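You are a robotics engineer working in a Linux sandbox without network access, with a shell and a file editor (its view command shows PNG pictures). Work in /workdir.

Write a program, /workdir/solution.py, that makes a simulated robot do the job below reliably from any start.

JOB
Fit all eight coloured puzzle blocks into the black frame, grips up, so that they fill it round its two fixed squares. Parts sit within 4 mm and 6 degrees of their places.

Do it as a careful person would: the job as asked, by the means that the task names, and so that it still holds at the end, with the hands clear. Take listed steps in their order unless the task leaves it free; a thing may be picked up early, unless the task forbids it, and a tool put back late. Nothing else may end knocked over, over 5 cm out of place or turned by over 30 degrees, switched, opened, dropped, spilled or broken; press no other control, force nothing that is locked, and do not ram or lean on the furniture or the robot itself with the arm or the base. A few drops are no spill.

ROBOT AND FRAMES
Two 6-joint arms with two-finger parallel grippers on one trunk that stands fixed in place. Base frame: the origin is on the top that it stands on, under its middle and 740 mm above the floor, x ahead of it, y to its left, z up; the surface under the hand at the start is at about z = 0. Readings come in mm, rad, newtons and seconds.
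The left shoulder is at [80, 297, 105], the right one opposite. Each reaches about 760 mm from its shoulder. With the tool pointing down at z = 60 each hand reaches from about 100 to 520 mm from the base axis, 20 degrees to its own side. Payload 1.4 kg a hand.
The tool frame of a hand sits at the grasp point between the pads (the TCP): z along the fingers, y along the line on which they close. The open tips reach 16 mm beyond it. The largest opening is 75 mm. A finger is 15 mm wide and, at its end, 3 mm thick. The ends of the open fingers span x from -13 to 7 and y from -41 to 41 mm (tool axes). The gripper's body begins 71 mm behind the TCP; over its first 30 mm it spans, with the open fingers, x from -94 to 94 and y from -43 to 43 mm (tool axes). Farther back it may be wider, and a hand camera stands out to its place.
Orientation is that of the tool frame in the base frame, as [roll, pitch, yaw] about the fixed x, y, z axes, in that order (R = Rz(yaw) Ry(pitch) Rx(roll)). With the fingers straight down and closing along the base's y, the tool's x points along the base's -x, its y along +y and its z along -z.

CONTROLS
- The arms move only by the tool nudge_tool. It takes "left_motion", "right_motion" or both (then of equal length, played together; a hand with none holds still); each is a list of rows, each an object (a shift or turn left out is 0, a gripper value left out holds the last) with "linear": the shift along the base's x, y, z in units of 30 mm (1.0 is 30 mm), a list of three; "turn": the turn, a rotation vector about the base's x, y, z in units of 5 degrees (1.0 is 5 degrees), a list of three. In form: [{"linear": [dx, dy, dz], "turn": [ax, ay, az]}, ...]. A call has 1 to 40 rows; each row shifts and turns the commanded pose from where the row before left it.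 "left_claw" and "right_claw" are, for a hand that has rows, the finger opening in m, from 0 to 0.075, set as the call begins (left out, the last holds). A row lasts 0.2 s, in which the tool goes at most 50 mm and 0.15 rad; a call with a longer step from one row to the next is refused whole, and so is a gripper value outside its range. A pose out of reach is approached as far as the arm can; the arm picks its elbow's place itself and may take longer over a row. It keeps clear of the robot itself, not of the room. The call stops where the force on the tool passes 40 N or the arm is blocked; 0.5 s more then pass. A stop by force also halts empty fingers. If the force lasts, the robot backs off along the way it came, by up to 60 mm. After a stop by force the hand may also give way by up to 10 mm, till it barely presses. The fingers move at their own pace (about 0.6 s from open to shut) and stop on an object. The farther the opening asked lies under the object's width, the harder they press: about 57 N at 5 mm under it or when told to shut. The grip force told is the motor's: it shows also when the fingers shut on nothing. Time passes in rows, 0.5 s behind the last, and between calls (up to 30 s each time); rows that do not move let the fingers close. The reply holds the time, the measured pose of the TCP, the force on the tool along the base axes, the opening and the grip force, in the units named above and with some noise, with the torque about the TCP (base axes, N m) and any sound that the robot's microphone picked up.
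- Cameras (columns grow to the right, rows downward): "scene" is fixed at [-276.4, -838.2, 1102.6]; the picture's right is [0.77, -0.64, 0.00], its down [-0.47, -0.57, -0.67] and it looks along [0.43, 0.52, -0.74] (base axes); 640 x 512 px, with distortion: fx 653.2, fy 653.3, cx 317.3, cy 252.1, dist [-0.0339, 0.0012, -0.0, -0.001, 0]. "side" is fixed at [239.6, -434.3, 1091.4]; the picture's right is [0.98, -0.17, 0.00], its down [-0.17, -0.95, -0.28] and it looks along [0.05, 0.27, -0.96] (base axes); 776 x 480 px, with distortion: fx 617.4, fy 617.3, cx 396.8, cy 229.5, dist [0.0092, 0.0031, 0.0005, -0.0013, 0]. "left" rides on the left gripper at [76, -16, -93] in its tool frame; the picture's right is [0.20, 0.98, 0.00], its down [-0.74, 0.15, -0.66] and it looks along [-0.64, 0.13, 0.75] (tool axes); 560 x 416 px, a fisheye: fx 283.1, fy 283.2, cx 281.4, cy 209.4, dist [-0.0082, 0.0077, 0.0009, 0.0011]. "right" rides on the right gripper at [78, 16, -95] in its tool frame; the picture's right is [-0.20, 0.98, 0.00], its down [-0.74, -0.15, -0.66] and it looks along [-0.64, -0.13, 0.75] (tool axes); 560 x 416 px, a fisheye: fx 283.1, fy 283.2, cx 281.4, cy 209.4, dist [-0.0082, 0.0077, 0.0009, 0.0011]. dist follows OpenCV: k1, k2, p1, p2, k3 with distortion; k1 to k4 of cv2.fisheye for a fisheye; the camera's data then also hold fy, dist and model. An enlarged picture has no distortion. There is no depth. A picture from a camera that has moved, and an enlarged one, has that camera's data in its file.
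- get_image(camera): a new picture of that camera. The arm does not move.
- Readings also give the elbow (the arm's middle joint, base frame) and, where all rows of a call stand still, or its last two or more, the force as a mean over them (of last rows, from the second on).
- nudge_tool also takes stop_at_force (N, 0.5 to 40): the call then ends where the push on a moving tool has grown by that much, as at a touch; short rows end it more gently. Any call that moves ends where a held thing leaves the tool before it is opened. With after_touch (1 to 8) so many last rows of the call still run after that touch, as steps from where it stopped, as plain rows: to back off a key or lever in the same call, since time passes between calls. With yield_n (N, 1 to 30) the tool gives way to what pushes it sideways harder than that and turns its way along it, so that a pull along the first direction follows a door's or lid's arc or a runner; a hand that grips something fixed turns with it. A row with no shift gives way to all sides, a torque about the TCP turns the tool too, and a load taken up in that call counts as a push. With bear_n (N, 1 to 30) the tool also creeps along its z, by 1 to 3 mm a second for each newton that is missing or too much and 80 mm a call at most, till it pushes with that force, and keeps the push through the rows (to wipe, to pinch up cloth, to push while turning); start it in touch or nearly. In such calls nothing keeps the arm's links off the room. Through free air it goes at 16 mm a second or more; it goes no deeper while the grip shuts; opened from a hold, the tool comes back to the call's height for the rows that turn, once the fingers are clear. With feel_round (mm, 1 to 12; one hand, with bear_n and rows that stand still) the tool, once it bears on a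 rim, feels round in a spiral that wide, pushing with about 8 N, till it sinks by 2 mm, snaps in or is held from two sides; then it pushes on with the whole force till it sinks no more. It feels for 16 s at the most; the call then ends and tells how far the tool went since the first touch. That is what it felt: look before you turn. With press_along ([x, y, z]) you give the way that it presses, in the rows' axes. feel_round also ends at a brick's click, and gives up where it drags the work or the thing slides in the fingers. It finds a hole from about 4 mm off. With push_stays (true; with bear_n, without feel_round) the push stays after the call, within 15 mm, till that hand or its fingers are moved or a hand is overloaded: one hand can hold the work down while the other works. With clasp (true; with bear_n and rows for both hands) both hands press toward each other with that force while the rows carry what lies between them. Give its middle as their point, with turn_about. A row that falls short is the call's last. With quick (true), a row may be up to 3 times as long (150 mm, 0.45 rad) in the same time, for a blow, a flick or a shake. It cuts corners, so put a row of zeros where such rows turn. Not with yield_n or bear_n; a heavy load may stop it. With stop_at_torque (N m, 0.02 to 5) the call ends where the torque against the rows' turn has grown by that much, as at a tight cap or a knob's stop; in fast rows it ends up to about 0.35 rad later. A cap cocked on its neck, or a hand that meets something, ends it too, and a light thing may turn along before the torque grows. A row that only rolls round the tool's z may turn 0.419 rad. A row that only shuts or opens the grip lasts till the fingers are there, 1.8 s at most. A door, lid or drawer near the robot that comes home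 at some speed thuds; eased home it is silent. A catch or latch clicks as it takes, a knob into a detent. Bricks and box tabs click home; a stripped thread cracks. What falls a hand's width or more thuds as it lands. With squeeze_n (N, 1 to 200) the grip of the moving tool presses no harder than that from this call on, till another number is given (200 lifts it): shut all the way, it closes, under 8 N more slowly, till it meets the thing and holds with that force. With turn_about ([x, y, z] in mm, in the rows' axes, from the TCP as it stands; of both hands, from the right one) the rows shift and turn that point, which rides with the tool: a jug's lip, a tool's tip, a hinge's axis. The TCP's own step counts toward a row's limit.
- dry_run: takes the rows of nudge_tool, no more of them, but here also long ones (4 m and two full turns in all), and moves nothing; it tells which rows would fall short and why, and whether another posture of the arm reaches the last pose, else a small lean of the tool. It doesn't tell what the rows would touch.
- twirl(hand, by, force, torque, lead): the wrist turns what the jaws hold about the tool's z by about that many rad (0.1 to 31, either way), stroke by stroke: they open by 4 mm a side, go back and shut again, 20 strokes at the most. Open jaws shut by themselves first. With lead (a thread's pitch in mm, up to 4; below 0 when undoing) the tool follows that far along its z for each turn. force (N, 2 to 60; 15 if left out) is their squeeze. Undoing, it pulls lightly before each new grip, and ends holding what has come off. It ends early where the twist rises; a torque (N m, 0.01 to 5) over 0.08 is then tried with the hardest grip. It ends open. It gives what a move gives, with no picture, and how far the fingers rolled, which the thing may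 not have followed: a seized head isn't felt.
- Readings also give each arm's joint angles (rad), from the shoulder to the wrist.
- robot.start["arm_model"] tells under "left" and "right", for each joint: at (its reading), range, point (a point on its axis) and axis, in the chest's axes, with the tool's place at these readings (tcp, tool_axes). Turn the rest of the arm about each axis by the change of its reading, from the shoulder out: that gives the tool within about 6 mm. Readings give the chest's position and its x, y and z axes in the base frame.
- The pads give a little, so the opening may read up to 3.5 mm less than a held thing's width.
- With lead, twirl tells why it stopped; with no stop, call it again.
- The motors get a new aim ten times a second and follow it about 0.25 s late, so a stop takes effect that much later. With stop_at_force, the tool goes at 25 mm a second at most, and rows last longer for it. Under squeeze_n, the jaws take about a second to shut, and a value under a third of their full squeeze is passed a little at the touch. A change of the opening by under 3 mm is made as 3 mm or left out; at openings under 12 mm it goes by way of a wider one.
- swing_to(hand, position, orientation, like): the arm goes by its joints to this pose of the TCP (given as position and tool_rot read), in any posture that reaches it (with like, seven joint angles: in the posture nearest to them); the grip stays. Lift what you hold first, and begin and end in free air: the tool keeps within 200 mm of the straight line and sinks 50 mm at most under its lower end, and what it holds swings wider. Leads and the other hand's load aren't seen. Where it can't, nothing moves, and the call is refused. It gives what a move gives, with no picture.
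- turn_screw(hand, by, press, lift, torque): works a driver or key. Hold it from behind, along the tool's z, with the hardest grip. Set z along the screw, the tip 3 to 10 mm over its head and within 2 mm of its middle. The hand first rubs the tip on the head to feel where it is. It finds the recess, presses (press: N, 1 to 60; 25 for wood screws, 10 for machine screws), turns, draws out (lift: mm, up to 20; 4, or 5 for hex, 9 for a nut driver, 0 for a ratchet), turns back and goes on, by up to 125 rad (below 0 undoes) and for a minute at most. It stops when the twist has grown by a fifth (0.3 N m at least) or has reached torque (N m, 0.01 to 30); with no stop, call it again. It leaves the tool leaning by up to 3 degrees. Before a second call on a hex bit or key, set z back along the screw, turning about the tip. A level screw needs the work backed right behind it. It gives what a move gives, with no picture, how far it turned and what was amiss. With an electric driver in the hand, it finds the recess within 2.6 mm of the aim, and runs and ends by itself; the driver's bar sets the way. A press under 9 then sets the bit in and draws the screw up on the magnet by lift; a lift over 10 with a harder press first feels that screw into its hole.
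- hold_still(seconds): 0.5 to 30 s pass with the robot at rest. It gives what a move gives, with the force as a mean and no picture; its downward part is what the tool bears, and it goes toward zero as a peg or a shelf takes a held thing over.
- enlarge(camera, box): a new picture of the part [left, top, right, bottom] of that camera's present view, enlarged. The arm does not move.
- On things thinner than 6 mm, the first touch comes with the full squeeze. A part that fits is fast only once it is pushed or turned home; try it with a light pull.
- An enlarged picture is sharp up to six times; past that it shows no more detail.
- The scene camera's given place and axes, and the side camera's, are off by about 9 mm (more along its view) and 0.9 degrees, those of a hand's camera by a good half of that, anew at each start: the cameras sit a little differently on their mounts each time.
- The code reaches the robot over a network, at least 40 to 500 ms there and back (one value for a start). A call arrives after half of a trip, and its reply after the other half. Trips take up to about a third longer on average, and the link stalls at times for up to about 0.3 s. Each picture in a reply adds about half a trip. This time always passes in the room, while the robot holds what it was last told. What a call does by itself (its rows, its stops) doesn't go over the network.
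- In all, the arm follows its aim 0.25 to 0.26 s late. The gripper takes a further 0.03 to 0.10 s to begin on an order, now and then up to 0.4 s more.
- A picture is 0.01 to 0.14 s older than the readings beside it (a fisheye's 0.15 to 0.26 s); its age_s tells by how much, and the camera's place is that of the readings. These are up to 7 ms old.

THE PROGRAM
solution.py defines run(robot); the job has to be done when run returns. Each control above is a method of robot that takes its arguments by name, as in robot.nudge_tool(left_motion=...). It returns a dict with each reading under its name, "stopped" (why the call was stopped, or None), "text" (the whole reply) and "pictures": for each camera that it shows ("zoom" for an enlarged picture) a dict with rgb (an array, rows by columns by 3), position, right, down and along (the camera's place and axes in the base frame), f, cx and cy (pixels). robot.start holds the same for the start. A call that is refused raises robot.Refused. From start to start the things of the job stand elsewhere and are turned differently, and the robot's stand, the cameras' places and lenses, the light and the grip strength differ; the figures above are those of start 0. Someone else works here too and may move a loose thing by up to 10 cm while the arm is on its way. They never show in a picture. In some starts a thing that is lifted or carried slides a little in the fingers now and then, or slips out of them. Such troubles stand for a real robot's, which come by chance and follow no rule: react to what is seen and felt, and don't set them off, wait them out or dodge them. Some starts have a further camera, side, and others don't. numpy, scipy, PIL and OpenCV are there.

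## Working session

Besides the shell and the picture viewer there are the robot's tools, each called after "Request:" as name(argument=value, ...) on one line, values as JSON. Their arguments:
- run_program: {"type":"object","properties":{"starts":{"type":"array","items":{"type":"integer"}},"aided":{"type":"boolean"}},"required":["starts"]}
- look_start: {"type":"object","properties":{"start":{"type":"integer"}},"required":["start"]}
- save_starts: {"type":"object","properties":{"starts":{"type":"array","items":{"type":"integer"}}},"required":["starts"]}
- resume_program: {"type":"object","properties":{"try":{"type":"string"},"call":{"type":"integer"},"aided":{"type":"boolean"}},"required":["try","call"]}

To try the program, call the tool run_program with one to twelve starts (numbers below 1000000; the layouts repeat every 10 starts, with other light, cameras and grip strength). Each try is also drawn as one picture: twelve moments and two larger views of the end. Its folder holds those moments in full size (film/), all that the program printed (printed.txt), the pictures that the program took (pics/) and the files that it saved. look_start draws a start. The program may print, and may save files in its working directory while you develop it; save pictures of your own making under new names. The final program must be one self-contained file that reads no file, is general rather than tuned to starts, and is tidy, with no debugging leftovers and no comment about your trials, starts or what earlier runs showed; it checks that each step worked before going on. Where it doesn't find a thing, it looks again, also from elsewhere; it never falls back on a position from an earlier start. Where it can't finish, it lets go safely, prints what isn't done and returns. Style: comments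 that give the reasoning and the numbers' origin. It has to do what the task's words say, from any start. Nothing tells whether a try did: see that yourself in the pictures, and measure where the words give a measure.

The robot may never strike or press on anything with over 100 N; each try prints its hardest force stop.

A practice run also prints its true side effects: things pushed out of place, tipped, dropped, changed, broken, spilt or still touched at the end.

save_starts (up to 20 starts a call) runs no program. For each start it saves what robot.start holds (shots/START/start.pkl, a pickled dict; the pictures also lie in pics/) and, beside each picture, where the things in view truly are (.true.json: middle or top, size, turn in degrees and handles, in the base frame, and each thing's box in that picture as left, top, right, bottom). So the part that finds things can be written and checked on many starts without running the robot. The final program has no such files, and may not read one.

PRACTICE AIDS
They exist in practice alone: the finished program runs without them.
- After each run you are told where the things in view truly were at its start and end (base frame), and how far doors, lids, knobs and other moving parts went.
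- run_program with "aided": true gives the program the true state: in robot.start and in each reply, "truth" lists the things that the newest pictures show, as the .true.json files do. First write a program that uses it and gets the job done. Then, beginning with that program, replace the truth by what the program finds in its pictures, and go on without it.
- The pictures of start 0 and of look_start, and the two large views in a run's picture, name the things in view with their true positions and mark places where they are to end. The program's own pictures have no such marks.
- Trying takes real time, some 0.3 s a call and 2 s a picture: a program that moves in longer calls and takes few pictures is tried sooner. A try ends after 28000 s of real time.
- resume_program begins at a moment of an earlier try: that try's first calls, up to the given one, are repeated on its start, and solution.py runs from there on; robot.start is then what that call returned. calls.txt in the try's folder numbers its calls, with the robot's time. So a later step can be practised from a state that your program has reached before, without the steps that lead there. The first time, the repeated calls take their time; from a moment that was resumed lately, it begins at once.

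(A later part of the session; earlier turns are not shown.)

Request:
run_program(starts=[1,4], aided=true)

```text
start 1: the program ran to its end; ended at 883 s after 450 calls; force stops 0; side effects: none; picture: runs/013_start1/film.png
truly, at the start (base frame, mm): puzzle block middle [285.0, 23.0, 22.0], turned -8.0 degrees; puzzle block middle [500.0, -103.0, 22.0], turned -103.0 degrees; puzzle block middle [389.0, -353.0, 22.0], turned 138.0 degrees; puzzle block middle [193.0, -50.0, 22.0], turned 106.0 degrees; puzzle block middle [600.0, -222.0, 22.0], turned 113.0 degrees; puzzle block middle [515.0, -422.0, 22.0], turned 135.0 degrees; puzzle block middle [222.0, -224.0, 20.0], turned 135.0 degrees; puzzle block middle [677.0, -408.0, 22.0], turned 52.0 degrees; orange t-shirt middle [342.0, 246.0, 35.0], its own corners (two of the hem, then the upper outer ends) [[283.0, 199.0, 2.0], [330.0, 263.0, 2.0], [427.0, 183.0, 1.0], [244.0, 264.0, 1.0]], the middle of its top edge [449.0, 266.0, 2.0], 18% lying open; puzzle frame middle [414.0, -202.0, 16.0], turned -45.0 degrees; puzzle board middle [414.0, -202.0, 7.0], turned -45.0 degrees
truly, at the end (base frame, mm): puzzle block middle [393.0, -151.0, 27.0], turned -45.0 degrees; puzzle block middle [421.0, -165.0, 27.0], turned -45.0 degrees; puzzle block middle [457.0, -186.0, 27.0], turned -45.0 degrees; puzzle block middle [471.0, -215.0, 27.0], turned -45.0 degrees; puzzle block middle [379.0, -179.0, 27.0], turned -45.0 degrees; puzzle block middle [407.0, -222.0, 27.0], turned -45.0 degrees; puzzle block middle [422.0, -250.0, 27.0], turned -44.0 degrees; puzzle block middle [379.0, -222.0, 27.0], turned -45.0 degrees; orange t-shirt middle [342.0, 246.0, 35.0], its own corners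 (two of the hem, then the upper outer ends) [[283.0, 199.0, 2.0], [330.0, 263.0, 2.0], [427.0, 183.0, 1.0], [244.0, 264.0, 1.0]], the middle of its top edge [449.0, 266.0, 2.0], 18% lying open; puzzle frame middle [414.0, -201.0, 16.0], turned -45.0 degrees; puzzle board middle [414.0, -202.0, 7.0], turned -45.0 degrees
 ] #435
   [103] sight fra 0.85/167 ora 0.91/23 pur 1.00/14 blu 1.00/5 red 0.88/24 whi 0.87/52 gre 1.00/10 yel 0.84/123 tea 0.94/96
gate [ 0.   11.42  0.    1.12  1.77  2.16] teal [-1.07 -0.73  0.17] z 11.94 tilt 1.03 target [ 0.3  -0.59  0.33] 0.51 #436
      inch [ 0.   14.67  0.   -0.   -1.96  0.  ] [ 4.4  15.18 12.8  12.42  9.6  11.6 ] #436
      inch [ 0.    5.27  0.    0.   -0.    0.  ] [ 4.4  18.49 12.8  12.42 10.47 11.6 ] #437
      inch [ 0. -0.  0.  0. -0.  0.] [ 4.4  18.08 12.8  12.42 10.47 11.6 ] #438
entered teal [-0.11  0.31  0.24] z 7.35 tilt 0.48 target [ 0.3  -0.59  0.33] 0.51 #438
      inch [ 0.   27.07  0.   -9.89 -2.46  4.1 ] [ 4.4  15.19 12.8  12.32  9.6  11.6 ] #438
      inch [ 0.   19.73  0.   -5.6   2.04  4.95] [ 4.4  21.72 12.8  13.16 10.93 12.04] #439
      inch [ 0.    5.03  0.   -4.33 -5.53  4.12] [ 4.4  18.52 12.8  15.08  8.67 17.54] #440
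      inch [ 0.    3.56  0.   -3.06 -1.88  0.  ] [ 4.4  23.32 12.8  19.12 15.41 17.6 ] #441
      inch [ 0.    3.71  0.   -1.84 -1.81  0.  ] [ 4.4  27.79 12.8  20.94 15.99 17.6 ] #442
      inch [ 0.    3.47  0.   -0.   -0.    0.  ] [ 4.4  30.99 12.8  22.32 14.74 17.6 ] #443
   [104] sight fra 0.82/195 ora 0.93/30 pur 1.00/12 blu 1.00/11 red 0.96/26 whi 0.87/67 gre 1.00/16 yel 0.88/121 tea 0.86/59
floor teal [-0.71  0.12  0.03] z 0.41 tilt 0.82 target [ 0.34 -0.51  0.31] 0.47 #445
      go [ -1.09  -3.12 -11.32  10.19  -1.32  -1.05] [ 0.58 -0.51  3.79  0.23  0.11  0.  ] #447
   [105] sight fra 0.93/295 ora 0.99/76 pur 0.96/27 blu 0.94/62 red 0.86/44 whi 0.89/35 gre 0.89/45 yel 0.93/100 tea 0.96/70
seat teal 0.96 0.40 0.18 | ora [-0.06 -0.82 -0.16] pur [ 0.37 -0.64  1.04] blu [ 0.34 -0.81  0.4 ] red [ 0.44 -0.92 -0.12] whi [ 0.57 -0.93  0.19] gre [ 0.34 -0.8   0.06] yel [ 0.37 -1.41  0.05] tea [-0.34 -0.54  0.38] #448
      go [ 4.5   0.11 -4.98  1.34  0.99 -3.47] [ 0.91 -1.25  1.06 -0.01  0.2   0.45] #449
   [106] sight fra 1.00/261 ora 0.89/57 pur 0.85/48 blu 1.00/62 red 0.80/35 whi 0.95/59 gre 0.92/53 yel 0.86/71 tea 0.91/74
seat orange 0.89 -0.24 0.11 | ora [-0.36 -1.02  0.1 ] #450
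seat purple 0.85 0.08 0.13 | pur [-0.19 -0.66  0.74] #450
seat blue 1.00 -0.31 0.04 | blu [ 0.27 -0.84  0.54] #450
seat red 0.80 -0.15 0.12 | red [ 0.29 -1.02 -0.32] #450
seat white 0.95 -0.17 0.05 | whi [ 0.35 -0.8  -0.09] #450
seat green 0.92 -0.51 0.10 | gre [ 0.23 -1.03  0.11] #450
seat yellow 0.86 -0.16 0.05 | yel [ 0.37 -1.27 -0.03] #450
seat teal 0.91 0.24 0.19 | tea [-0.42 -0.32  0.15] #450
DONE 8 #450

start 4: the program ran to its end; ended at 1006 s after 568 calls; force stops 0; side effects: none; picture: runs/013_start4/film.png
truly, at the start (base frame, mm): puzzle block middle [184.0, 59.0, 20.0], turned 53.0 degrees; puzzle block middle [382.0, 3.0, 22.0], turned -74.0 degrees; puzzle block middle [592.0, -463.0, 22.0], turned 173.0 degrees; puzzle block middle [242.0, -12.0, 22.0], turned -87.0 degrees; puzzle block middle [553.0, -118.0, 18.0], turned 24.0 degrees; puzzle block middle [422.0, -428.0, 19.0], turned -58.0 degrees; puzzle block middle [240.0, -172.0, 22.0], turned 163.0 degrees; puzzle block middle [712.0, -353.0, 22.0], turned 17.0 degrees; orange t-shirt middle [342.0, 246.0, 34.0], its own corners (two of the hem, then the upper outer ends) [[283.0, 199.0, 2.0], [330.0, 263.0, 2.0], [427.0, 183.0, 1.0], [244.0, 264.0, 1.0]], the middle of its top edge [449.0, 266.0, 2.0], 18% lying open; puzzle frame middle [414.0, -202.0, 16.0], turned -45.0 degrees; puzzle board middle [414.0, -202.0, 7.0], turned -45.0 degrees
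truly, at the end (base frame, mm): puzzle block middle [392.0, -151.0, 27.0], turned -45.0 degrees; puzzle block middle [420.0, -165.0, 27.0], turned 135.0 degrees; puzzle block middle [455.0, -186.0, 27.0], turned -45.0 degrees; puzzle block middle [470.0, -215.0, 27.0], turned -45.0 degrees; puzzle block middle [378.0, -180.0, 27.0], turned -45.0 degrees; puzzle block middle [406.0, -222.0, 27.0], turned -45.0 degrees; puzzle block middle [420.0, -250.0, 27.0], turned -45.0 degrees; puzzle block middle [453.0, -364.0, 22.0], turned 34.0 degrees; orange t-shirt middle [342.0, 246.0, 34.0], its own corners (two of the hem, then the upper outer ends) [[283.0, 199.0, 2.0], [330.0, 263.0, 2.0], [427.0, 183.0, 1.0], [244.0, 264.0, 1.0]], the middle of its top edge [449.0, 266.0, 2.0], 18% lying open; puzzle frame middle [414.0, -201.0, 16.0], turned -45.0 degrees; puzzle board middle [414.0, -202.0, 7.0], turned -45.0 degrees
h [ 0.   -7.02  0.   12.28 16.42 -5.01] [ 4.4  27.39 12.8  17.7   9.6  11.6 ] #544
      inch [  0.   -10.73   0.    16.67   6.06  -4.65] [ 4.4  46.24 12.8  11.06 14.41 16.61] #545
      inch [ 0.   0.   0.  11.1  0.   0. ] [ 4.4  28.91 12.8  33.43 13.46 10.89] #546
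      inch [ 0.   -4.88  0.    4.7  -0.    0.  ] [ 4.4  28.91 12.8  16.85 13.46 10.89] #547
      inch [ 0.    3.43  0.   -0.   -0.    0.  ] [ 4.4  17.12 12.8  34.13 13.46 10.89] #548
      inch [ 0.    6.75  0.    5.16 -2.06  0.  ] [ 4.4  17.12 12.8  34.13 13.46 10.89] #549
      inch [ 0.    8.54  0.   -0.   -2.47  4.85] [ 4.4  17.12 12.8  19.22 13.65 10.89] #550
      inch [ 0.    3.15  0.   -7.16 -2.08  0.  ] [ 4.4  23.92 12.8  19.22 16.5  14.32] #551
      inch [ 0.   -0.    0.   -4.09  1.86  0.  ] [ 4.4  27.43 12.8  18.51 17.35 14.32] #552
      inch [ 0.   -4.78  0.    4.78 -0.   -0.  ] [ 4.4  27.43 12.8  11.06  9.28 14.32] #553
      inch [ 0.   -3.78  0.   -0.   -6.03  0.  ] [ 4.4  17.12 12.8  34.13  9.28 14.32] #554
      inch [ 0.   -5.24  0.    4.66 -2.17 -0.  ] [ 4.4  17.12 12.8  34.13 15.55 14.32] #555
at grip [ 1.53 -1.28  2.56  0.54 -1.78 -0.87] #556
gripped 12.20 #557
      go [-1.26 -7.89 -3.18 -9.4   1.35 -0.44] [ 7.53  2.04  2.89 -0.42  1.02  0.43] #558
   [142] close tea 0.76/164
held [ 0.68  1.32 -0.65 -0.19 -0.23 -0.34] #559
      go [  0.64 -11.64  -3.26   0.09   1.48  -2.82] [ 1.33  0.79  5.54 -0.53  0.66  0.22] #560
      go [-1.4  24.28  5.51 -7.24 -0.99  0.69] [ -1.12   0.16 -11.52   0.75  -1.04  -0.16] #561
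      inch [ 0.   48.26  0.   -0.   -0.    0.  ] [ 4.4  19.85 12.8  12.2   9.6  11.6 ] #561
      inch [ 0.  49.3  0.   0.  -0.   0. ] [ 4.4  29.36 12.8  12.2   9.6  11.6 ] #562
      inch [ 0.   48.82  0.    0.   -5.73 -0.  ] [ 4.4  36.81 12.8  12.2   9.6  11.6 ] #563
      go [-0.47 -8.78  6.4  -7.54 -1.39 -1.89] [ 0.74  0.48  1.95 -0.24  0.52  0.09] #566
      go [ -0.4   -6.27 -10.47   2.21  -1.7   -0.67] [ 2.18 -0.12  4.29  0.09  0.83  0.02] #567
   [143] sight fra 0.88/435 pur 0.81/73 ora 0.91/54 red 0.93/57 whi 0.73/101 gre 0.90/63 yel 0.90/82 blu 0.92/60
seat purple 0.81 0.42 0.04 | pur [0.77 0.04 0.3 ] #568
seat orange 0.91 -0.04 0.18 | ora [ 0.24 -0.22 -0.55] #568
seat red 0.93 0.10 0.23 | red [ 0.87 -0.31 -0.02] #568
seat white 0.73 0.65 0.04 | whi [ 1.12  0.19 -0.15] #568
seat green 0.90 0.57 0.27 | gre [ 1.6   0.18 -0.05] #568
seat yellow 0.90 -0.14 0.06 | yel [0.61 0.03 0.29] #568
seat blue 0.92 -0.07 0.18 | blu [ 1.41 -0.38 -0.68] #568
DONE 7 #568
```

```bash
cd /workdir && ls && wc -l src/*.py && cat src/d_arm.py
```

```text
M15.pkl
build.sh
debug.py
dev.py
e3.py
e4.py
e5.py
e6.py
explore.py
fr.py
fr2.py
kf.py
kin.py
pics
puz.py
runs
shots
solution.py
src
src_v1
src_v2
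start0
t1.pkl
t1.py
t10.py
t11.py
t12.py
t13.py
t14.py
t15.py
t16.py
t17.py
t18.py
t19.py
t2.py
t20.py
t21.py
t22.py
t3.py
t4.py
t5.py
t6.py
t7.py
t8.py
t9.py
tools.py
view
vis0.py
  175 src/a_geom.py
  238 src/b_view.py
   85 src/c_find.py
  199 src/d_arm.py
   73 src/e_eye.py
   91 src/f_plan.py
  447 src/g_job.py
 1308 total


# ---------------------------------------------------------------- the arm
ELBOW = 0.45  # rad: the elbow is straight at 0.24, and near there the robot no longer follows the rows
FRICTION = np.array([5.5, 24, 16, 15, 12, 14.5]) / 1000  # rad: how far a slowly turning joint trails its aim


class Kinematics:
    """The six turning joints of one arm, from robot.start["arm_model"]."""

    def __init__(self, start, side):
        model, chest = start["arm_model"][side], np.array(start["chest position"])
        self.used = [i for i, (low, high) in enumerate(model["range"]) if high > low]
        self.zero = np.array(model["at"])[self.used]
        self.low, self.high = np.array(model["range"])[self.used].T
        self.low[2] = ELBOW
        self.points = np.array(model["point"])[self.used] + chest
        self.axes = unit(np.array(model["axis"])[self.used])
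        self.tool = pose(np.array(model["tcp"]) + chest)
        self.tool[:3, :3] = Rotation.from_matrix(np.array(model["tool_axes"]).T).as_matrix()

    def chain(self, joints):
        """The tool's pose, and each joint's point and axis."""
        T, points, axes = np.eye(4), np.zeros((6, 3)), np.zeros((6, 3))
        for i, angle in enumerate(joints - self.zero):
            points[i], axes[i] = T[:3, :3] @ self.points[i] + T[:3, 3], T[:3, :3] @ self.axes[i]
            step = pose(turn=self.axes[i] * angle)
            step[:3, 3] = self.points[i] - step[:3, :3] @ self.points[i]
            T = T @ step
        return T @ self.tool, points, axes

    def forward(self, joints):
        return self.chain(joints)[0]

    def solve(self, goal, joints, margin=0.0):
        """Joint angles for a pose, starting from the given ones, and the miss that is left (mm; 1 rad is 200)."""
        lever, last = np.array([1, 1, 1, 200, 200, 200]), np.inf
        for _ in range(40):
            T, points, axes = self.chain(joints)
            miss = lever * np.r_[goal[:3, 3] - T[:3, 3], cv2.Rodrigues(goal[:3, :3] @ T[:3, :3].T)[0].ravel()]
            size = np.linalg.norm(miss)
            if size < 0.005 or abs(last - size) < 0.002 * size:
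                break
            J = np.r_[np.cross(axes, T[:3, 3] - points).T, axes.T] * lever[:, None]
            step = np.linalg.solve(J.T @ J + 20 * np.eye(6), J.T @ miss)
            joints = np.clip(joints + step / max(1, np.abs(step).max() / 0.5), self.low + margin, self.high - margin)
            last = size
        return joints, size

    def posture(self, goal):
        """Joint angles for a pose with some travel to spare in every joint, or None."""
        seed = np.array([self.bearing(goal[:3, 3]), 0.5, 1.3, 1.3, np.pi / 2, 0.0])
        joints, miss = self.solve(goal, seed, margin=0.07)
        return joints if miss < 0.5 else None

    def fine_turns(self, goal, point, joints):
        """The turns of shoulder and wrist that take a point of the tool to its place at a pose, and square the yaw."""
        turns, chosen = np.zeros(6), [1, 3, 4, 5]
        for _ in range(3):
            T, points, axes = self.chain(joints + turns)
            J = np.r_[np.cross(axes, moved(T, point) - points).T, axes.T[2:]]
            miss = np.r_[moved(goal, point) - moved(T, point), turn_of(goal @ inverse(T))[2]]
            turns[chosen] += np.linalg.lstsq(J[:, chosen], miss, rcond=None)[0]
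        return turns

    def bearing(self, point):
        return np.arctan2(*(point - self.points[0])[1::-1])

    def radius(self, point):
        return np.hypot(*(point - self.points[0])[:2])

    def at(self, radius, bearing, z):
        return np.array([*(self.points[0, :2] + radius * np.array([np.cos(bearing), np.sin(bearing)])), z])

    def tipped(self, tool, height):
        """The pose to which the shoulder joint alone lifts the tool by about that height."""
        bearing = self.bearing(tool[:3, 3])
        pivot = self.at(self.radius(self.points[1]), bearing, self.points[1, 2])
        turn = np.array([np.sin(bearing), -np.cos(bearing), 0]) * height / np.hypot(*(tool[:3, 3] - pivot)[:2])
        return pose(pivot, turn) @ pose(-pivot) @ tool

    def raised(self, tool, height):
        """A pose that much higher: straight up near the base; far out the reach would not last for that."""
        return pose(height * UP) @ tool if self.radius(tool[:3, 3]) < 340 else self.tipped(tool, height)


class Stopped(Exception):
    """The robot ended a move early."""


class Arm:
    """Moves one arm by its joints. Friction leaves each joint short of its aim, so the aims lead by as much."""

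    def __init__(self, robot, side):
        self.robot, self.side = robot, side
        self.model = Kinematics(robot.start, side)
        self.read(robot.start)
        self.aim = self.joints  # the commanded posture, which no reading tells

    def read(self, reply):
        side = self.side
        self.tool = pose(reply[side + "_position"])
        self.tool[:3, :3] = Rotation.from_euler("xyz", reply[side + "_tool_rot"]).as_matrix()
        # The pose is told more finely than the joint angles are.
        self.angles = list(reply[side + "_joint angles"])
        self.joints = self.model.solve(self.tool, np.array(self.angles)[self.model.used])[0]
        self.opening = reply[side + "_grip_width"]

    def friction(self, joints):
        """It grows with the weight that the shoulder and the wrist hold out."""
        tool = self.model.forward(joints)
        lever = self.model.radius(moved(tool, -70 * UP))
        return FRICTION * [1, 0.1 + lever / 465, 1, 1 + 0.6 * np.hypot(*tool[:2, 2]), 1, 1]

    def anchor(self):
        """Rows only shift the commanded pose; a swing to where the tool stands sets it outright."""
        aim = self.joints
        try:
            self.read(self.robot.swing_to(hand=self.side, position=self.tool[:3, 3].tolist(), like=self.angles,
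                                          orientation=Rotation.from_matrix(self.tool[:3, :3]).as_euler("xyz").tolist()))
            self.aim = aim
        except self.robot.Refused:
            note("ANCHOR REFUSED")

    def play(self, aims, opening=None):
        """Runs through joint aims, a row each, or several where one would be too long."""
        rows, poses = [], [self.model.forward(joints) for joints in (self.aim, *aims)]
        for a, b in zip(poses, poses[1:]):
            shift, turn = b[:3, 3] - a[:3, 3], turn_of(b @ inverse(a))
            count = int(max(np.linalg.norm(shift) / 45, np.linalg.norm(turn) / 0.14)) + 1
            rows += [{"linear": (shift / 30 / count).tolist(), "turn": (np.degrees(turn) / 5 / count).tolist()}] * count
        claw = {} if opening is None else {self.side + "_claw": opening / 1000}
        for first in range(0, len(rows), 40):
            reply = self.robot.nudge_tool(**{self.side + "_motion": rows[first:first + 40]}, **claw)
            self.read(reply)
            if reply["stopped"]:
                self.aim = self.joints
                raise Stopped(reply["stopped"])
        self.aim = aims[-1]

    def follow(self, path, opening=None, lead=None):
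        """Takes the joints themselves along a path of postures and leaves them at rest."""
        path = np.array(path)
        way = np.sign(np.diff(path, axis=0, prepend=[self.joints])) * (np.abs(path - self.joints).max(0) > 0.001)
        leads = way * ([self.friction(joints) for joints in path] if lead is None else lead)
        aims = np.clip(path + leads, self.model.low, self.model.high)
        # The slack is taken up first, so that all joints set off together, and given back last, so that none creeps.
        self.play([self.joints + 0.7 * leads[0], *aims, aims[-1], aims[-1], path[-1]], opening)

    def line(self, goal, pace):
        """Postures to a pose, about `pace` mm apart; the tool swings round the shoulder and eases in and out."""
        model = self.model
        last = model.posture(goal)
        last = model.solve(goal, self.joints, margin=0.05)[0] if last is None else last
        ends = [(model.radius(p), model.bearing(p), p[2]) for p in (self.tool[:3, 3], model.forward(last)[:3, 3])]
        length = max(np.linalg.norm(goal[:3, 3] - self.tool[:3, 3]), 250 * np.abs(last - self.joints).max())
        path = []
        for share in (1 - np.cos(np.linspace(0, np.pi, int(1.2 * length / pace) + 4)[1:-1])) / 2:
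            joints = self.joints + share * (last - self.joints)
            between = model.forward(joints)
            between[:3, 3] = model.at(*np.average(ends, 0, [1 - share, share]))
            fitted, miss = model.solve(between, joints, margin=0.03)
            path.append(fitted if miss < 1 else joints)
        return path + [last]

    def go(self, goal, opening=None, pace=25):
        """A move through free air. Where the robot has cut it short to spare itself, the aim is set anew."""
        self.follow(self.line(goal, pace), opening)
        note("      go", (self.aim - self.joints) * 1000, six(inverse(goal) @ self.tool) * [1, 1, 1, 57, 57, 57])
        if np.abs(self.aim - self.joints).max() > 0.025:
            self.anchor()

    def inch(self, goal, point, lower=True):
        """Works a point of the tool to its place at a nearby pose, in steps of 4 mm at most. Tells whether it got there.

        Base and elbow stick the worst, so they rest. The wrist sets place and yaw, and the shoulder the
        height; without `lower` the wrist only makes ready for that. A joint that falls short is led
        farther the next time, up to a push of about 5 N."""
        friction, lever = self.friction(self.joints), self.model.radius(self.tool[:3, 3])
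        lead, least = 0.8 * friction, [1, 1.0 / lever if lower else 1, 1, 0.0015, 0.0018, 0.004]
        for _ in range(12):
            turns = self.model.fine_turns(goal, point, self.joints)
            turns *= np.abs(turns) > least
            note("      inch", turns * 1000, lead * 1000)
            if not turns.any():
                return True
            turns /= max(1, abs(turns[1]) * lever / 4, np.abs(turns).max() / 0.03)
            target = self.joints + turns
            self.follow(np.linspace(self.joints, target, 3 + int(np.abs(turns).max() / 0.008))[1:], lead=lead)
            short = np.sign(turns) * (target - self.joints)
            blocked = (lead >= friction + 0.012) & (short > 0.7 * np.abs(turns))
            if blocked[1] or (blocked.any() and not turns[1]):
                break
            lead = np.clip(lead + 1.2 * short, 0.5 * friction, friction + 0.012)
        return False

    def grip(self, opening):
        """Moves the fingers while the joints rest."""
        self.play([self.joints] * 5, opening)
```

```bash
cd /workdir && cat src/g_job.py
```

```text
# ---------------------------------------------------------------- the job
WIDE, AJAR = 75, 32  # mm: the fingers' opening to look between them, and to pass over a grip
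CARRY = 52  # mm over the board: a carried block's underside clears the grips in the frame by 18 mm
GATE = THICK - 2  # mm over the frame's floor: here a sinking block's chamfers have passed those round its hole
LOOKOUT = 150  # mm: the hand's height for looking round, with the fingertips above the T-shirts
# How far a pose may be off along and about its axes (mm, rad):
FAR = [8, 8, 8, 0.03, 0.03, 0.03]  # after a long move of the arm
NEAR = [3, 3, 3, 0.007, 0.007, 0.01]  # after a short one
GRIPPED = [2, 2, 2, 0.01, 0.01, 0.02]  # after the fingers have shut on it, or let it go
STEADY = [0.3, 0.3, 0.3, 0.003, 0.003, 0.003]  # while they hold it
SLID = [6, 6, 6, 0.2, 0.2, 0.2]  # after it has slid in them
RESTING = [0.3, 0.3, 0.02, 0.0005, 0.0005, 0.008]  # while it lies in the frame, where others may nudge it


class Setback(Exception):
    """A step did not work; the block has to be looked for afresh."""


def note(*words):
    pass


class Job:
    def __init__(self, robot):
        self.robot = robot
        self.arm = Arm(robot, "right")
        self.model = self.arm.model
        self.eye = Eye(robot, self.arm)
        self.site = self.puzzle = None  # the frame's pose as the arm's readings place it, and its layout
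        self.loose, self.placed = {}, {}  # blocks' poses: in the base frame, and in the frame's
        self.held = None  # the held block's pose in the tool's frame

    # ------------------------------------------------------------ looking
    def viewpoint(self, point, turn=0.0):
        """A pose from which the camera sees a point beyond or between the fingertips."""
        radius, bearing = self.model.radius(point), self.model.bearing(point)
        for lean, back in ((0, 0), (10, 20), (20, 45), (30, 70), (35, 100), (40, 140), (40, 220), (40, 300)):
            goal = pointing(self.model.at(max(radius - back, 150), bearing, LOOKOUT), bearing + turn, np.radians(lean))
            if self.strain(goal) < 0.4:
                return goal
        raise Setback("it is out of reach")

    def rounds(self):
        """Poses from which the hand's camera sees all that the arm can reach."""
        for radius, bearings in ((330, (15, -20, 50, -55)), (170, (-20, 30, 70))):
            for bearing in np.radians(bearings):
                yield pointing(self.model.at(radius, bearing, LOOKOUT + 20), bearing, 0.2)

    def travel(self, goal):
        self.arm.go(goal, WIDE if self.held is None else None)

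    def overviews(self):
        yield View(self.robot.get_image(camera="scene")["pictures"]["scene"])
        for goal in self.rounds():
            self.travel(goal)
            yield self.eye.look()

    def hints(self, solid, last):
        """Places to look for a part: where it was last seen, then what one overview after another suggests."""
        if last is not None:
            yield last
        for view in self.overviews():
            body = search(view, solid, self.model.at(280, 0.3, 0), 500)
            if body and body.score > 0.5 and self.model.radius(body.at[:3, 3]) < 780:
                yield body.at

    def notice(self, view, centre, radius):
        """Notes where a picture plainly shows loose blocks."""
        for name, solid in BLOCKS.items():
            body = None if name in self.placed else search(view, solid, centre, radius)
            if body and body.score > 0.7:
                self.loose[name] = body.at

    def close_look(self, solid, at, spread, twists=(0,)):
        """Fits a part, known to a few mm, in an enlarged picture. Returns its pose, or None."""
        starts = [at @ pose(turn=twist * UP) for twist in twists]
        view = self.eye.look([moved(start, solid.corners) for start in starts], margin=10 + 2 * spread[0])
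        fits = [fit(view, solid, start, spread, distance) for start in starts for distance in (0, 2 * spread[0])]
        if max(body.support for body in fits) < 0.7:
            fits.append(fit(view, solid, at, SLID, 15))
        body = max(fits, key=lambda body: body.support)
        note("close", view, [body], None)
        return body.at if body.support > 0.5 and body.seen > 20 else None

    def inspections(self, solid, last):
        """Goes to look at each place where a part may be, from several sides, and gives the poses it finds."""
        for hint in self.hints(solid, last):
            for turn in (0, 0.8, -0.8):
                self.travel(self.viewpoint(hint[:3, 3], turn))
                view = self.eye.look()
                self.notice(view, hint[:3, 3], 300)
                body = search(view, solid, hint[:3, 3], 200)
                note("inspect %.2f" % (body.score if body else 0), view, [body] if body else [], None)
                if body and body.score > 0.5:
                    hint = body.at
                    at = self.close_look(solid, hint, FAR)
                    if at is not None:
                        yield at
                elif turn:
                    break

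    def prepare(self):
        """Finds where the hand's camera sits."""
        self.arm.go(pose((LOOKOUT - self.arm.tool[2, 3]) * UP) @ self.arm.tool, 50)
        for goal in [None, *self.rounds()]:
            if goal is not None:
                self.arm.go(goal, 50)
            self.arm.grip(50)
            if self.eye.calibrate():
                return
        raise Setback("the hand's camera does not show the fingertips")

    def find_frame(self):
        """Finds the frame; the first time also its two fixed squares, and so where each block belongs."""
        bare = frame_solid([])
        grid = list(itertools.product(range(COLUMNS), range(ROWS)))
        tops = np.c_[cell_centre(grid), np.full(len(grid), RIM)]
        for at in self.inspections(bare, self.site):
            if self.puzzle:
                self.site = at @ pose(turn=np.pi * UP * (at[:3, 0] @ self.site[:3, 0] < 0))
                return
            view = self.eye.look(moved(at, bare.corners))
            pixels = view.project(moved(inverse(view.pose) @ at, tops))
            dark = sample(cv2.blur(view.likeness("frame"), (9, 9)), pixels[None])[0] * view.shows(pixels)
            fixed = [grid[i] for i in np.argsort(-dark)[:2]]
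            cover = exact_cover(set(grid) - set(fixed), list(SHAPES)) if np.sort(dark)[-2] > 0.25 + np.sort(dark)[-3] else None
            note("squares", fixed, np.sort(dark)[-4:])
            if cover:
                self.site, self.puzzle = at, Puzzle(fixed, cover)
                return
        raise Setback("the frame with its two fixed squares is not to be seen")

    def find(self, name):
        for at in self.inspections(BLOCKS[name], self.loose.get(name)):
            self.loose[name] = at
            return at
        self.loose.pop(name, None)
        raise Setback("it is not to be seen")

    # ------------------------------------------------------------ choosing a hold
    def strain(self, tool):
        """How awkward a pose is for the arm: near the end of a joint, or stretched. Infinite out of reach."""
        joints = self.model.posture(tool)
        if joints is None:
            return np.inf
        return max(abs(joints[5]) - 1.6, 0) + max(0.95 - joints[2], 0) + 2 * max(joints[3] - 1.35, 0)

    def clearance(self, name, points):
        """The least distance, seen from above, from some points to the frame and to other blocks."""
        points = np.reshape(points, (-1, 3))
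        out = np.abs(moved(inverse(self.site), points)[:, :2]) - self.puzzle.solid.boxes.max((0, 1))[:2]
        least = np.linalg.norm(np.maximum(out, 0), axis=1).min()
        for other, at in self.loose.items():
            if other != name:
                cells = moved(at, np.c_[CELL * np.array(SHAPES[other]), np.zeros(5)])
                least = min(least, np.linalg.norm(points[:, None, :2] - cells[:, :2], axis=2).min() - 0.7 * CELL)
        return least

    def camera_is_clear(self, name, block, hold):
        """A hand that leans far carries its camera low. The camera's case reaches 18 mm from its lens."""
        camera = (block @ hold @ self.eye.mount)[:3, 3]
        height = camera[2] - block[2, 3] - 18
        return height > TALL + 15 or (height > 8 and self.clearance(name, camera) > 35)

    def direct_hold(self, name, block):
        """The best hold with which a block can be taken and then put in its place, or None."""
        place, best, cheapest = self.site @ self.puzzle.places[name], None, 1.5
        middle = np.r_[np.mean(SHAPES[name], 0), 0]
        for lean, quarters in itertools.product(np.radians([0, 6, 12, 18]), range(4)):
            hold = hold_pose(quarters * np.pi / 2, lean)
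            # The fingers hide what lies beyond them, so the block's bulk is best toward the camera.
            cost = 2 * lean - 0.2 * middle @ hold[:3, 0]
            for at in (block, place):
                cost += self.strain(at @ hold) if cost < cheapest else np.inf
            if cost < cheapest and self.camera_is_clear(name, block, hold):
                best, cheapest = hold, cost
        return best

    def rough_hold(self, name, block):
        """The best hold with which a block can be taken at all, if need be by its grip's corners."""
        best, cheapest = None, np.inf
        for twist, lean, quarters in itertools.product(np.radians([0, -12, 12, -24, 24, -35, 35, 45]),
                                                       np.radians(range(0, 57, 4)), range(4)):
            hold, cost = hold_pose(quarters * np.pi / 2 + twist, lean), lean + abs(twist)
            if cost < cheapest and self.camera_is_clear(name, block, hold):
                cost += self.strain(block @ hold)
                if cost < cheapest:
                    best, cheapest = hold, cost
        if best is None:
            raise Setback("it is out of reach")
        note("rough", six(best) * [1, 1, 1, 57, 57, 57], np.degrees(np.pi - tilt_of(best)), self.model.posture(block @ best))
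        return best

    def free_spot(self, name):
        """The tool's pose for setting the held block down on the board, where a better hold can be had."""
        cells = np.c_[CELL * np.array(SHAPES[name]), np.zeros(5)]
        here = (self.arm.tool @ self.held)[:3, 3]
        # A block that hangs too far askew is set down as if it hung straight; it then tips flat.
        for hold in (inverse(self.held), hold_pose(yaw_of(inverse(self.held) @ pointing(0, 0, 0)), 0)):
            spots = []
            for x, y, yaw in itertools.product(range(-280, 281, 20), range(-80, 81, 20), np.radians(range(0, 360, 15))):
                at = self.site @ pose([x, y, BOARD_Z - FLOOR_Z], yaw * UP)
                if abs(x) > 120 and 220 < self.model.radius(at[:3, 3]) < 440:
                    ahead = np.cos(yaw_of(at @ hold @ pointing(0, 0, 0)) - self.model.bearing(at[:3, 3]))
                    spots.append((np.linalg.norm(at[:3, 3] - here) - 60 * ahead, at))
            spots.sort(key=lambda spot: spot[0])
            for room, (_, at) in itertools.product((50, 35, 22), spots):
                if (self.clearance(name, moved(at, cells)) > room and self.camera_is_clear(name, at, hold)
                        and self.strain(at @ hold) < 0.1 and self.direct_hold(name, at) is not None):
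                    return at @ hold
        raise Setback("there is no free spot to set it down")

    # ------------------------------------------------------------ taking and setting down
    def take(self, name, block, hold):
        """Closes in on a block's grip, looking again at each stage, and lifts it."""
        arm, spread, height = self.arm, FAR, 35
        for _ in range(6):
            goal = self.model.raised(block @ hold, height)
            arm.go(goal, AJAR, pace=20 if spread is FAR else 6)
            block = self.close_look(BLOCKS[name], block, spread)
            if block is None:
                raise Setback("it is no longer where it was")
            self.loose[name], spread = block, NEAR
            off = np.abs(six(inverse(arm.tool) @ self.model.raised(block @ hold, height)))
            note("take", height, off * [1, 1, 1, 57, 57, 57])
            if height < 35 and (off < [7, 5, 9, 0.06, 0.06, 0.06]).all():
                break
            if height == 35 and (off < [15, 12, 20, 0.15, 0.15, 0.15]).all():
                arm.anchor()
                height = 7
        else:
            raise Setback("the hand does not get over its grip")
        arm.inch(block @ hold, PAD)
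        note("at grip", six(inverse(block @ hold) @ arm.tool) * [1, 1, 1, 57, 57, 57])
        if np.linalg.norm(moved(arm.tool, PAD) - moved(block @ hold, PAD)) > 4:
            raise Setback("the fingers do not get to its grip")
        held = inverse(arm.tool) @ block
        arm.grip(0)
        note("gripped", arm.opening)
        if not 8 < arm.opening < 18.3:  # the grip's diagonal is 17.8 mm, the body's least width 19.2
            raise Setback("the fingers missed its grip")
        self.held = held
        arm.go(self.model.raised(arm.tool, CARRY), pace=10)
        self.check_hold(name)

    def check_hold(self, name):
        """Measures how the block sits in the fingers; they may have turned it square to themselves."""
        twist = (yaw_of(inverse(self.held) @ pointing(0, 0, 0)) + np.pi / 4) % (np.pi / 2) - np.pi / 4
        shares = np.linspace(0, 1, 1 + int(abs(twist) / 0.15))
        at = self.close_look(BLOCKS[name], self.arm.tool @ self.held, GRIPPED, twist * shares)
        if at is None or self.arm.opening < 8:
            raise Setback("it is not as it should be in the fingers")
        note("held", six(inverse(self.held) @ inverse(self.arm.tool) @ at) * [1, 1, 1, 57, 57, 57])
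        self.held = inverse(self.arm.tool) @ at

    def let_go(self, name):
        self.loose[name] = self.arm.tool @ self.held
        self.held = None
        self.arm.grip(AJAR)
        self.arm.go(self.model.raised(self.arm.tool, 45), pace=10)

    def set_down(self, name):
        """Puts the held block on a free spot."""
        goal = self.free_spot(name)
        self.arm.go(self.model.raised(goal, CARRY))
        self.arm.go(self.model.tipped(goal, 12), pace=8)
        self.touch_down()
        self.let_go(name)

    def touch_down(self):
        """Lowers the held block till the arm's readings show that it follows no more."""
        for _ in range(12):
            if not self.arm.inch(self.model.tipped(self.arm.tool, -20), PAD):
                return
        raise Setback("it found nothing to stand on")

    # ------------------------------------------------------------ fitting
    def sight(self, name=None, spread=NEAR, margin=22):
        """Fits the frame, the placed blocks and the held one in one picture of a block's place, or of all places."""
        arm = self.arm
        corners = (moved(self.puzzle.places[name], BLOCKS[name].corners) if name else self.puzzle.solid.corners)
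        rim = np.array(list(itertools.product((-margin, margin), (-margin, margin), [0])))
        points = moved(self.site, corners.reshape(-1, 1, 3) + rim).reshape(-1, 3)
        fixed = [Body(self.puzzle.solid, np.eye(4)), *(Body(BLOCKS[other], at) for other, at in self.placed.items())]
        own = [] if self.held is None else [Body(BLOCKS[name], self.in_frame(), held=True)]
        for body in own:
            points = np.r_[points, moved(self.site @ body.at, body.solid.corners).reshape(-1, 3)]
        view = self.eye.look(points, margin=4)
        coarse, fine = reaches_for(view, points.mean(0), 2 * spread[0])
        camera = refine(view, fixed + own, coarse, inverse(self.site) @ view.pose, spread, coarse=True)
        for body in fixed[1:] + own:
            body.spread = STEADY if body.held else GRIPPED if name in (None, body.solid.name) else RESTING
        camera = refine(view, fixed + own, fine, camera, NEAR)
        note("sight", view, fixed + own, camera)
        if sum(body.matched for body in fixed) < 0.45 * sum(body.seen for body in fixed):
            raise Setback("the frame is not where it was expected")
        self.site = view.pose @ inverse(camera)
        self.placed.update({body.solid.name: body.at for body in fixed[1:] if body.support > 0.5})
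        for body in own:
            self.held = inverse(arm.tool) @ self.site @ body.at
            if body.support < 0.65:
                self.check_hold(name)
        return fixed[1:]

    def in_frame(self):
        """The held block's pose in the frame."""
        return inverse(self.site) @ self.arm.tool @ self.held

    def aim_at(self, name, height):
        """The tool's pose that holds the block over the middle of the room left for it, and the block's middle."""
        at = self.puzzle.shifted(name, self.puzzle.best_offset(name, self.placed), height)
        goal = self.site @ at @ inverse(self.held)
        if goal[2, 2] > -0.85 or self.model.solve(goal, self.arm.joints, 0.04)[1] > 2 and self.model.posture(goal) is None:
            raise Setback("it has turned too far in the fingers")
        return goal, moved(self.held, np.r_[np.mean(SHAPES[name], 0) * CELL, 0])

    def report(self, word, name):
        at, target = self.in_frame(), self.puzzle.best_offset(name, self.placed)
        note(word, name, (self.puzzle.offset(name, at) - target) * [1, 1, 57], "z", moved(at, np.r_[np.mean(SHAPES[name], 0) * CELL, 0])[2], "tilt", np.degrees(tilt_of(at)),
             "target", target * [1, 1, 57], self.puzzle.room(name, self.puzzle.shifted(name, target, 0), self.placed))

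    def line_up(self, name):
        """Holds the block 3 mm over its hole, so that the shoulder joint alone will sink it through the chamfers."""
        arm, far = self.arm, True
        for _ in range(6):
            if far:
                # Sinking tips the block; it starts tipped back, to be level when it is two thirds in.
                arm.go(self.model.tipped(self.aim_at(name, 4)[0], TOP - 1), pace=6)
            else:
                arm.inch(*self.aim_at(name, GATE), lower=False)
            self.sight(name)
            turns = np.abs(self.model.fine_turns(*self.aim_at(name, GATE), arm.joints))
            self.report("gate %s" % (turns * 1000), name)
            if (turns[3:] < [0.0025, 0.003, 0.009]).all():  # half a millimetre at the block's ends
                return
            far = turns[3:5].max() > 0.03

    def sink(self, name):
        """Lowers the lined-up block to the frame's floor. Tells whether it got there."""
        self.arm.inch(*self.aim_at(name, GATE - 1))
        self.report("entered", name)
        if self.in_frame()[2, 3] < GATE + 1:
            self.arm.inch(*self.aim_at(name, -1))
        self.sight(name)
        self.report("floor", name)
        return moved(self.in_frame(), np.r_[np.mean(SHAPES[name], 0) * CELL, 0])[2] < 2.5

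    def fit_in(self, name):
        self.arm.go(self.model.raised(self.aim_at(name, 0)[0], CARRY - 5))
        self.sight(name, FAR, margin=45)
        self.arm.anchor()
        self.arm.go(self.model.raised(self.aim_at(name, 0)[0], TALL + 5), pace=6)
        self.sight(name, margin=30)
        for _ in range(5):
            self.line_up(name)
            if self.sink(name):
                break
        else:
            raise Setback("it does not go in")
        offset = self.puzzle.offset(name, self.in_frame())
        self.let_go(name)
        del self.loose[name]
        self.placed[name] = self.puzzle.shifted(name, offset, 0)
        self.check_seats(name)

    def is_seated(self, name, at):
        """No corner of the block is over 3.5 mm from its place; that leaves it under 6 degrees, too."""
        corners = BLOCKS[name].corners
        return np.abs(moved(at, corners) - moved(self.puzzle.places[name], corners)).max() < 3.5

    def check_seats(self, name=None, spread=NEAR):
        """Looks whether a block, or each one, sits in its place; one that does not counts as loose again."""
        amiss = []
        for body in self.sight(name, spread, margin=50 if name else 5):
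            other = body.solid.name
            if name in (None, other):
                note("seat", other, body.support, body.at[2, 3], np.degrees(tilt_of(body.at)), "|", *(f"{n[:3]} {self.puzzle.offset(n, T) * [1, 1, 57]}" for n, T in self.placed.items() if name or n == other))
                if body.support > 0.5 and self.is_seated(other, body.at):
                    self.placed[other] = self.puzzle.shifted(other, self.puzzle.offset(other, body.at), 0)
                else:
                    self.loose[other] = self.site @ self.placed.pop(other)
                    amiss.append(other)
        if amiss:
            raise Setback(f"not seen in its place: {', '.join(amiss)}")

    # ------------------------------------------------------------ the whole job
    def advance(self, name):
        """Takes a block to its place or, where one hold cannot do that, to a spot from which one can."""
        block = self.find(name)
        hold = self.direct_hold(name, block)
        note("BLOCK", name, six(block), hold is not None and (np.degrees(np.pi - tilt_of(hold)), self.model.posture(block @ hold)))
        if hold is None:
            self.take(name, block, self.rough_hold(name, block))
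            self.set_down(name)
        else:
            self.take(name, block, hold)
            self.fit_in(name)

    def back_off(self, name):
        """Lifts the hand clear after a setback. A block that is still in the fingers stays there."""
        arm = self.arm
        fallen = None if self.held is None else arm.tool @ self.held
        try:
            arm.grip(0 if self.held is not None else max(arm.opening, AJAR))
            arm.go(self.model.raised(arm.tool, np.clip(100 - arm.tool[2, 3], 0, CARRY)), pace=10)
            arm.anchor()
        except (Stopped, self.robot.Refused):
            pass
        if self.held is not None and arm.opening < 8:
            self.held, self.loose[name] = None, pose([*fallen[:2, 3], BOARD_Z])

    def work(self):
        self.prepare()
        self.notice(View(self.robot.start["pictures"]["scene"]), self.model.at(280, 0.3, 0), 500)
        tries, name, unsure = dict.fromkeys(BLOCKS, 0), None, True

        def urgency(other):
            """A block is kept at for three tries; else the nearest goes first, which clears the way to the far ones."""
            return tries[other] // 3, other != name, self.model.radius(self.loose[other][:3, 3]) if other in self.loose else 1000

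        for _ in range(30):
            left = [other for other in BLOCKS if other not in self.placed and tries[other] < 4]
            try:
                if unsure:
                    self.find_frame()
                    unsure = False
                if self.held is not None:
                    self.set_down(name)
                elif left:
                    name = min(left, key=urgency)
                    tries[name] += 1
                    self.advance(name)
                else:
                    self.travel(self.viewpoint(self.site[:3, 3]))
                    self.check_seats(spread=FAR)
                    break
            except (Setback, Stopped, self.robot.Refused) as trouble:
                print(f"Setback with the {name or 'frame'} block: {trouble}")
                self.back_off(name)
                unsure = True
        note("DONE", len(self.placed))


def run(robot):
    Job(robot).work()
```

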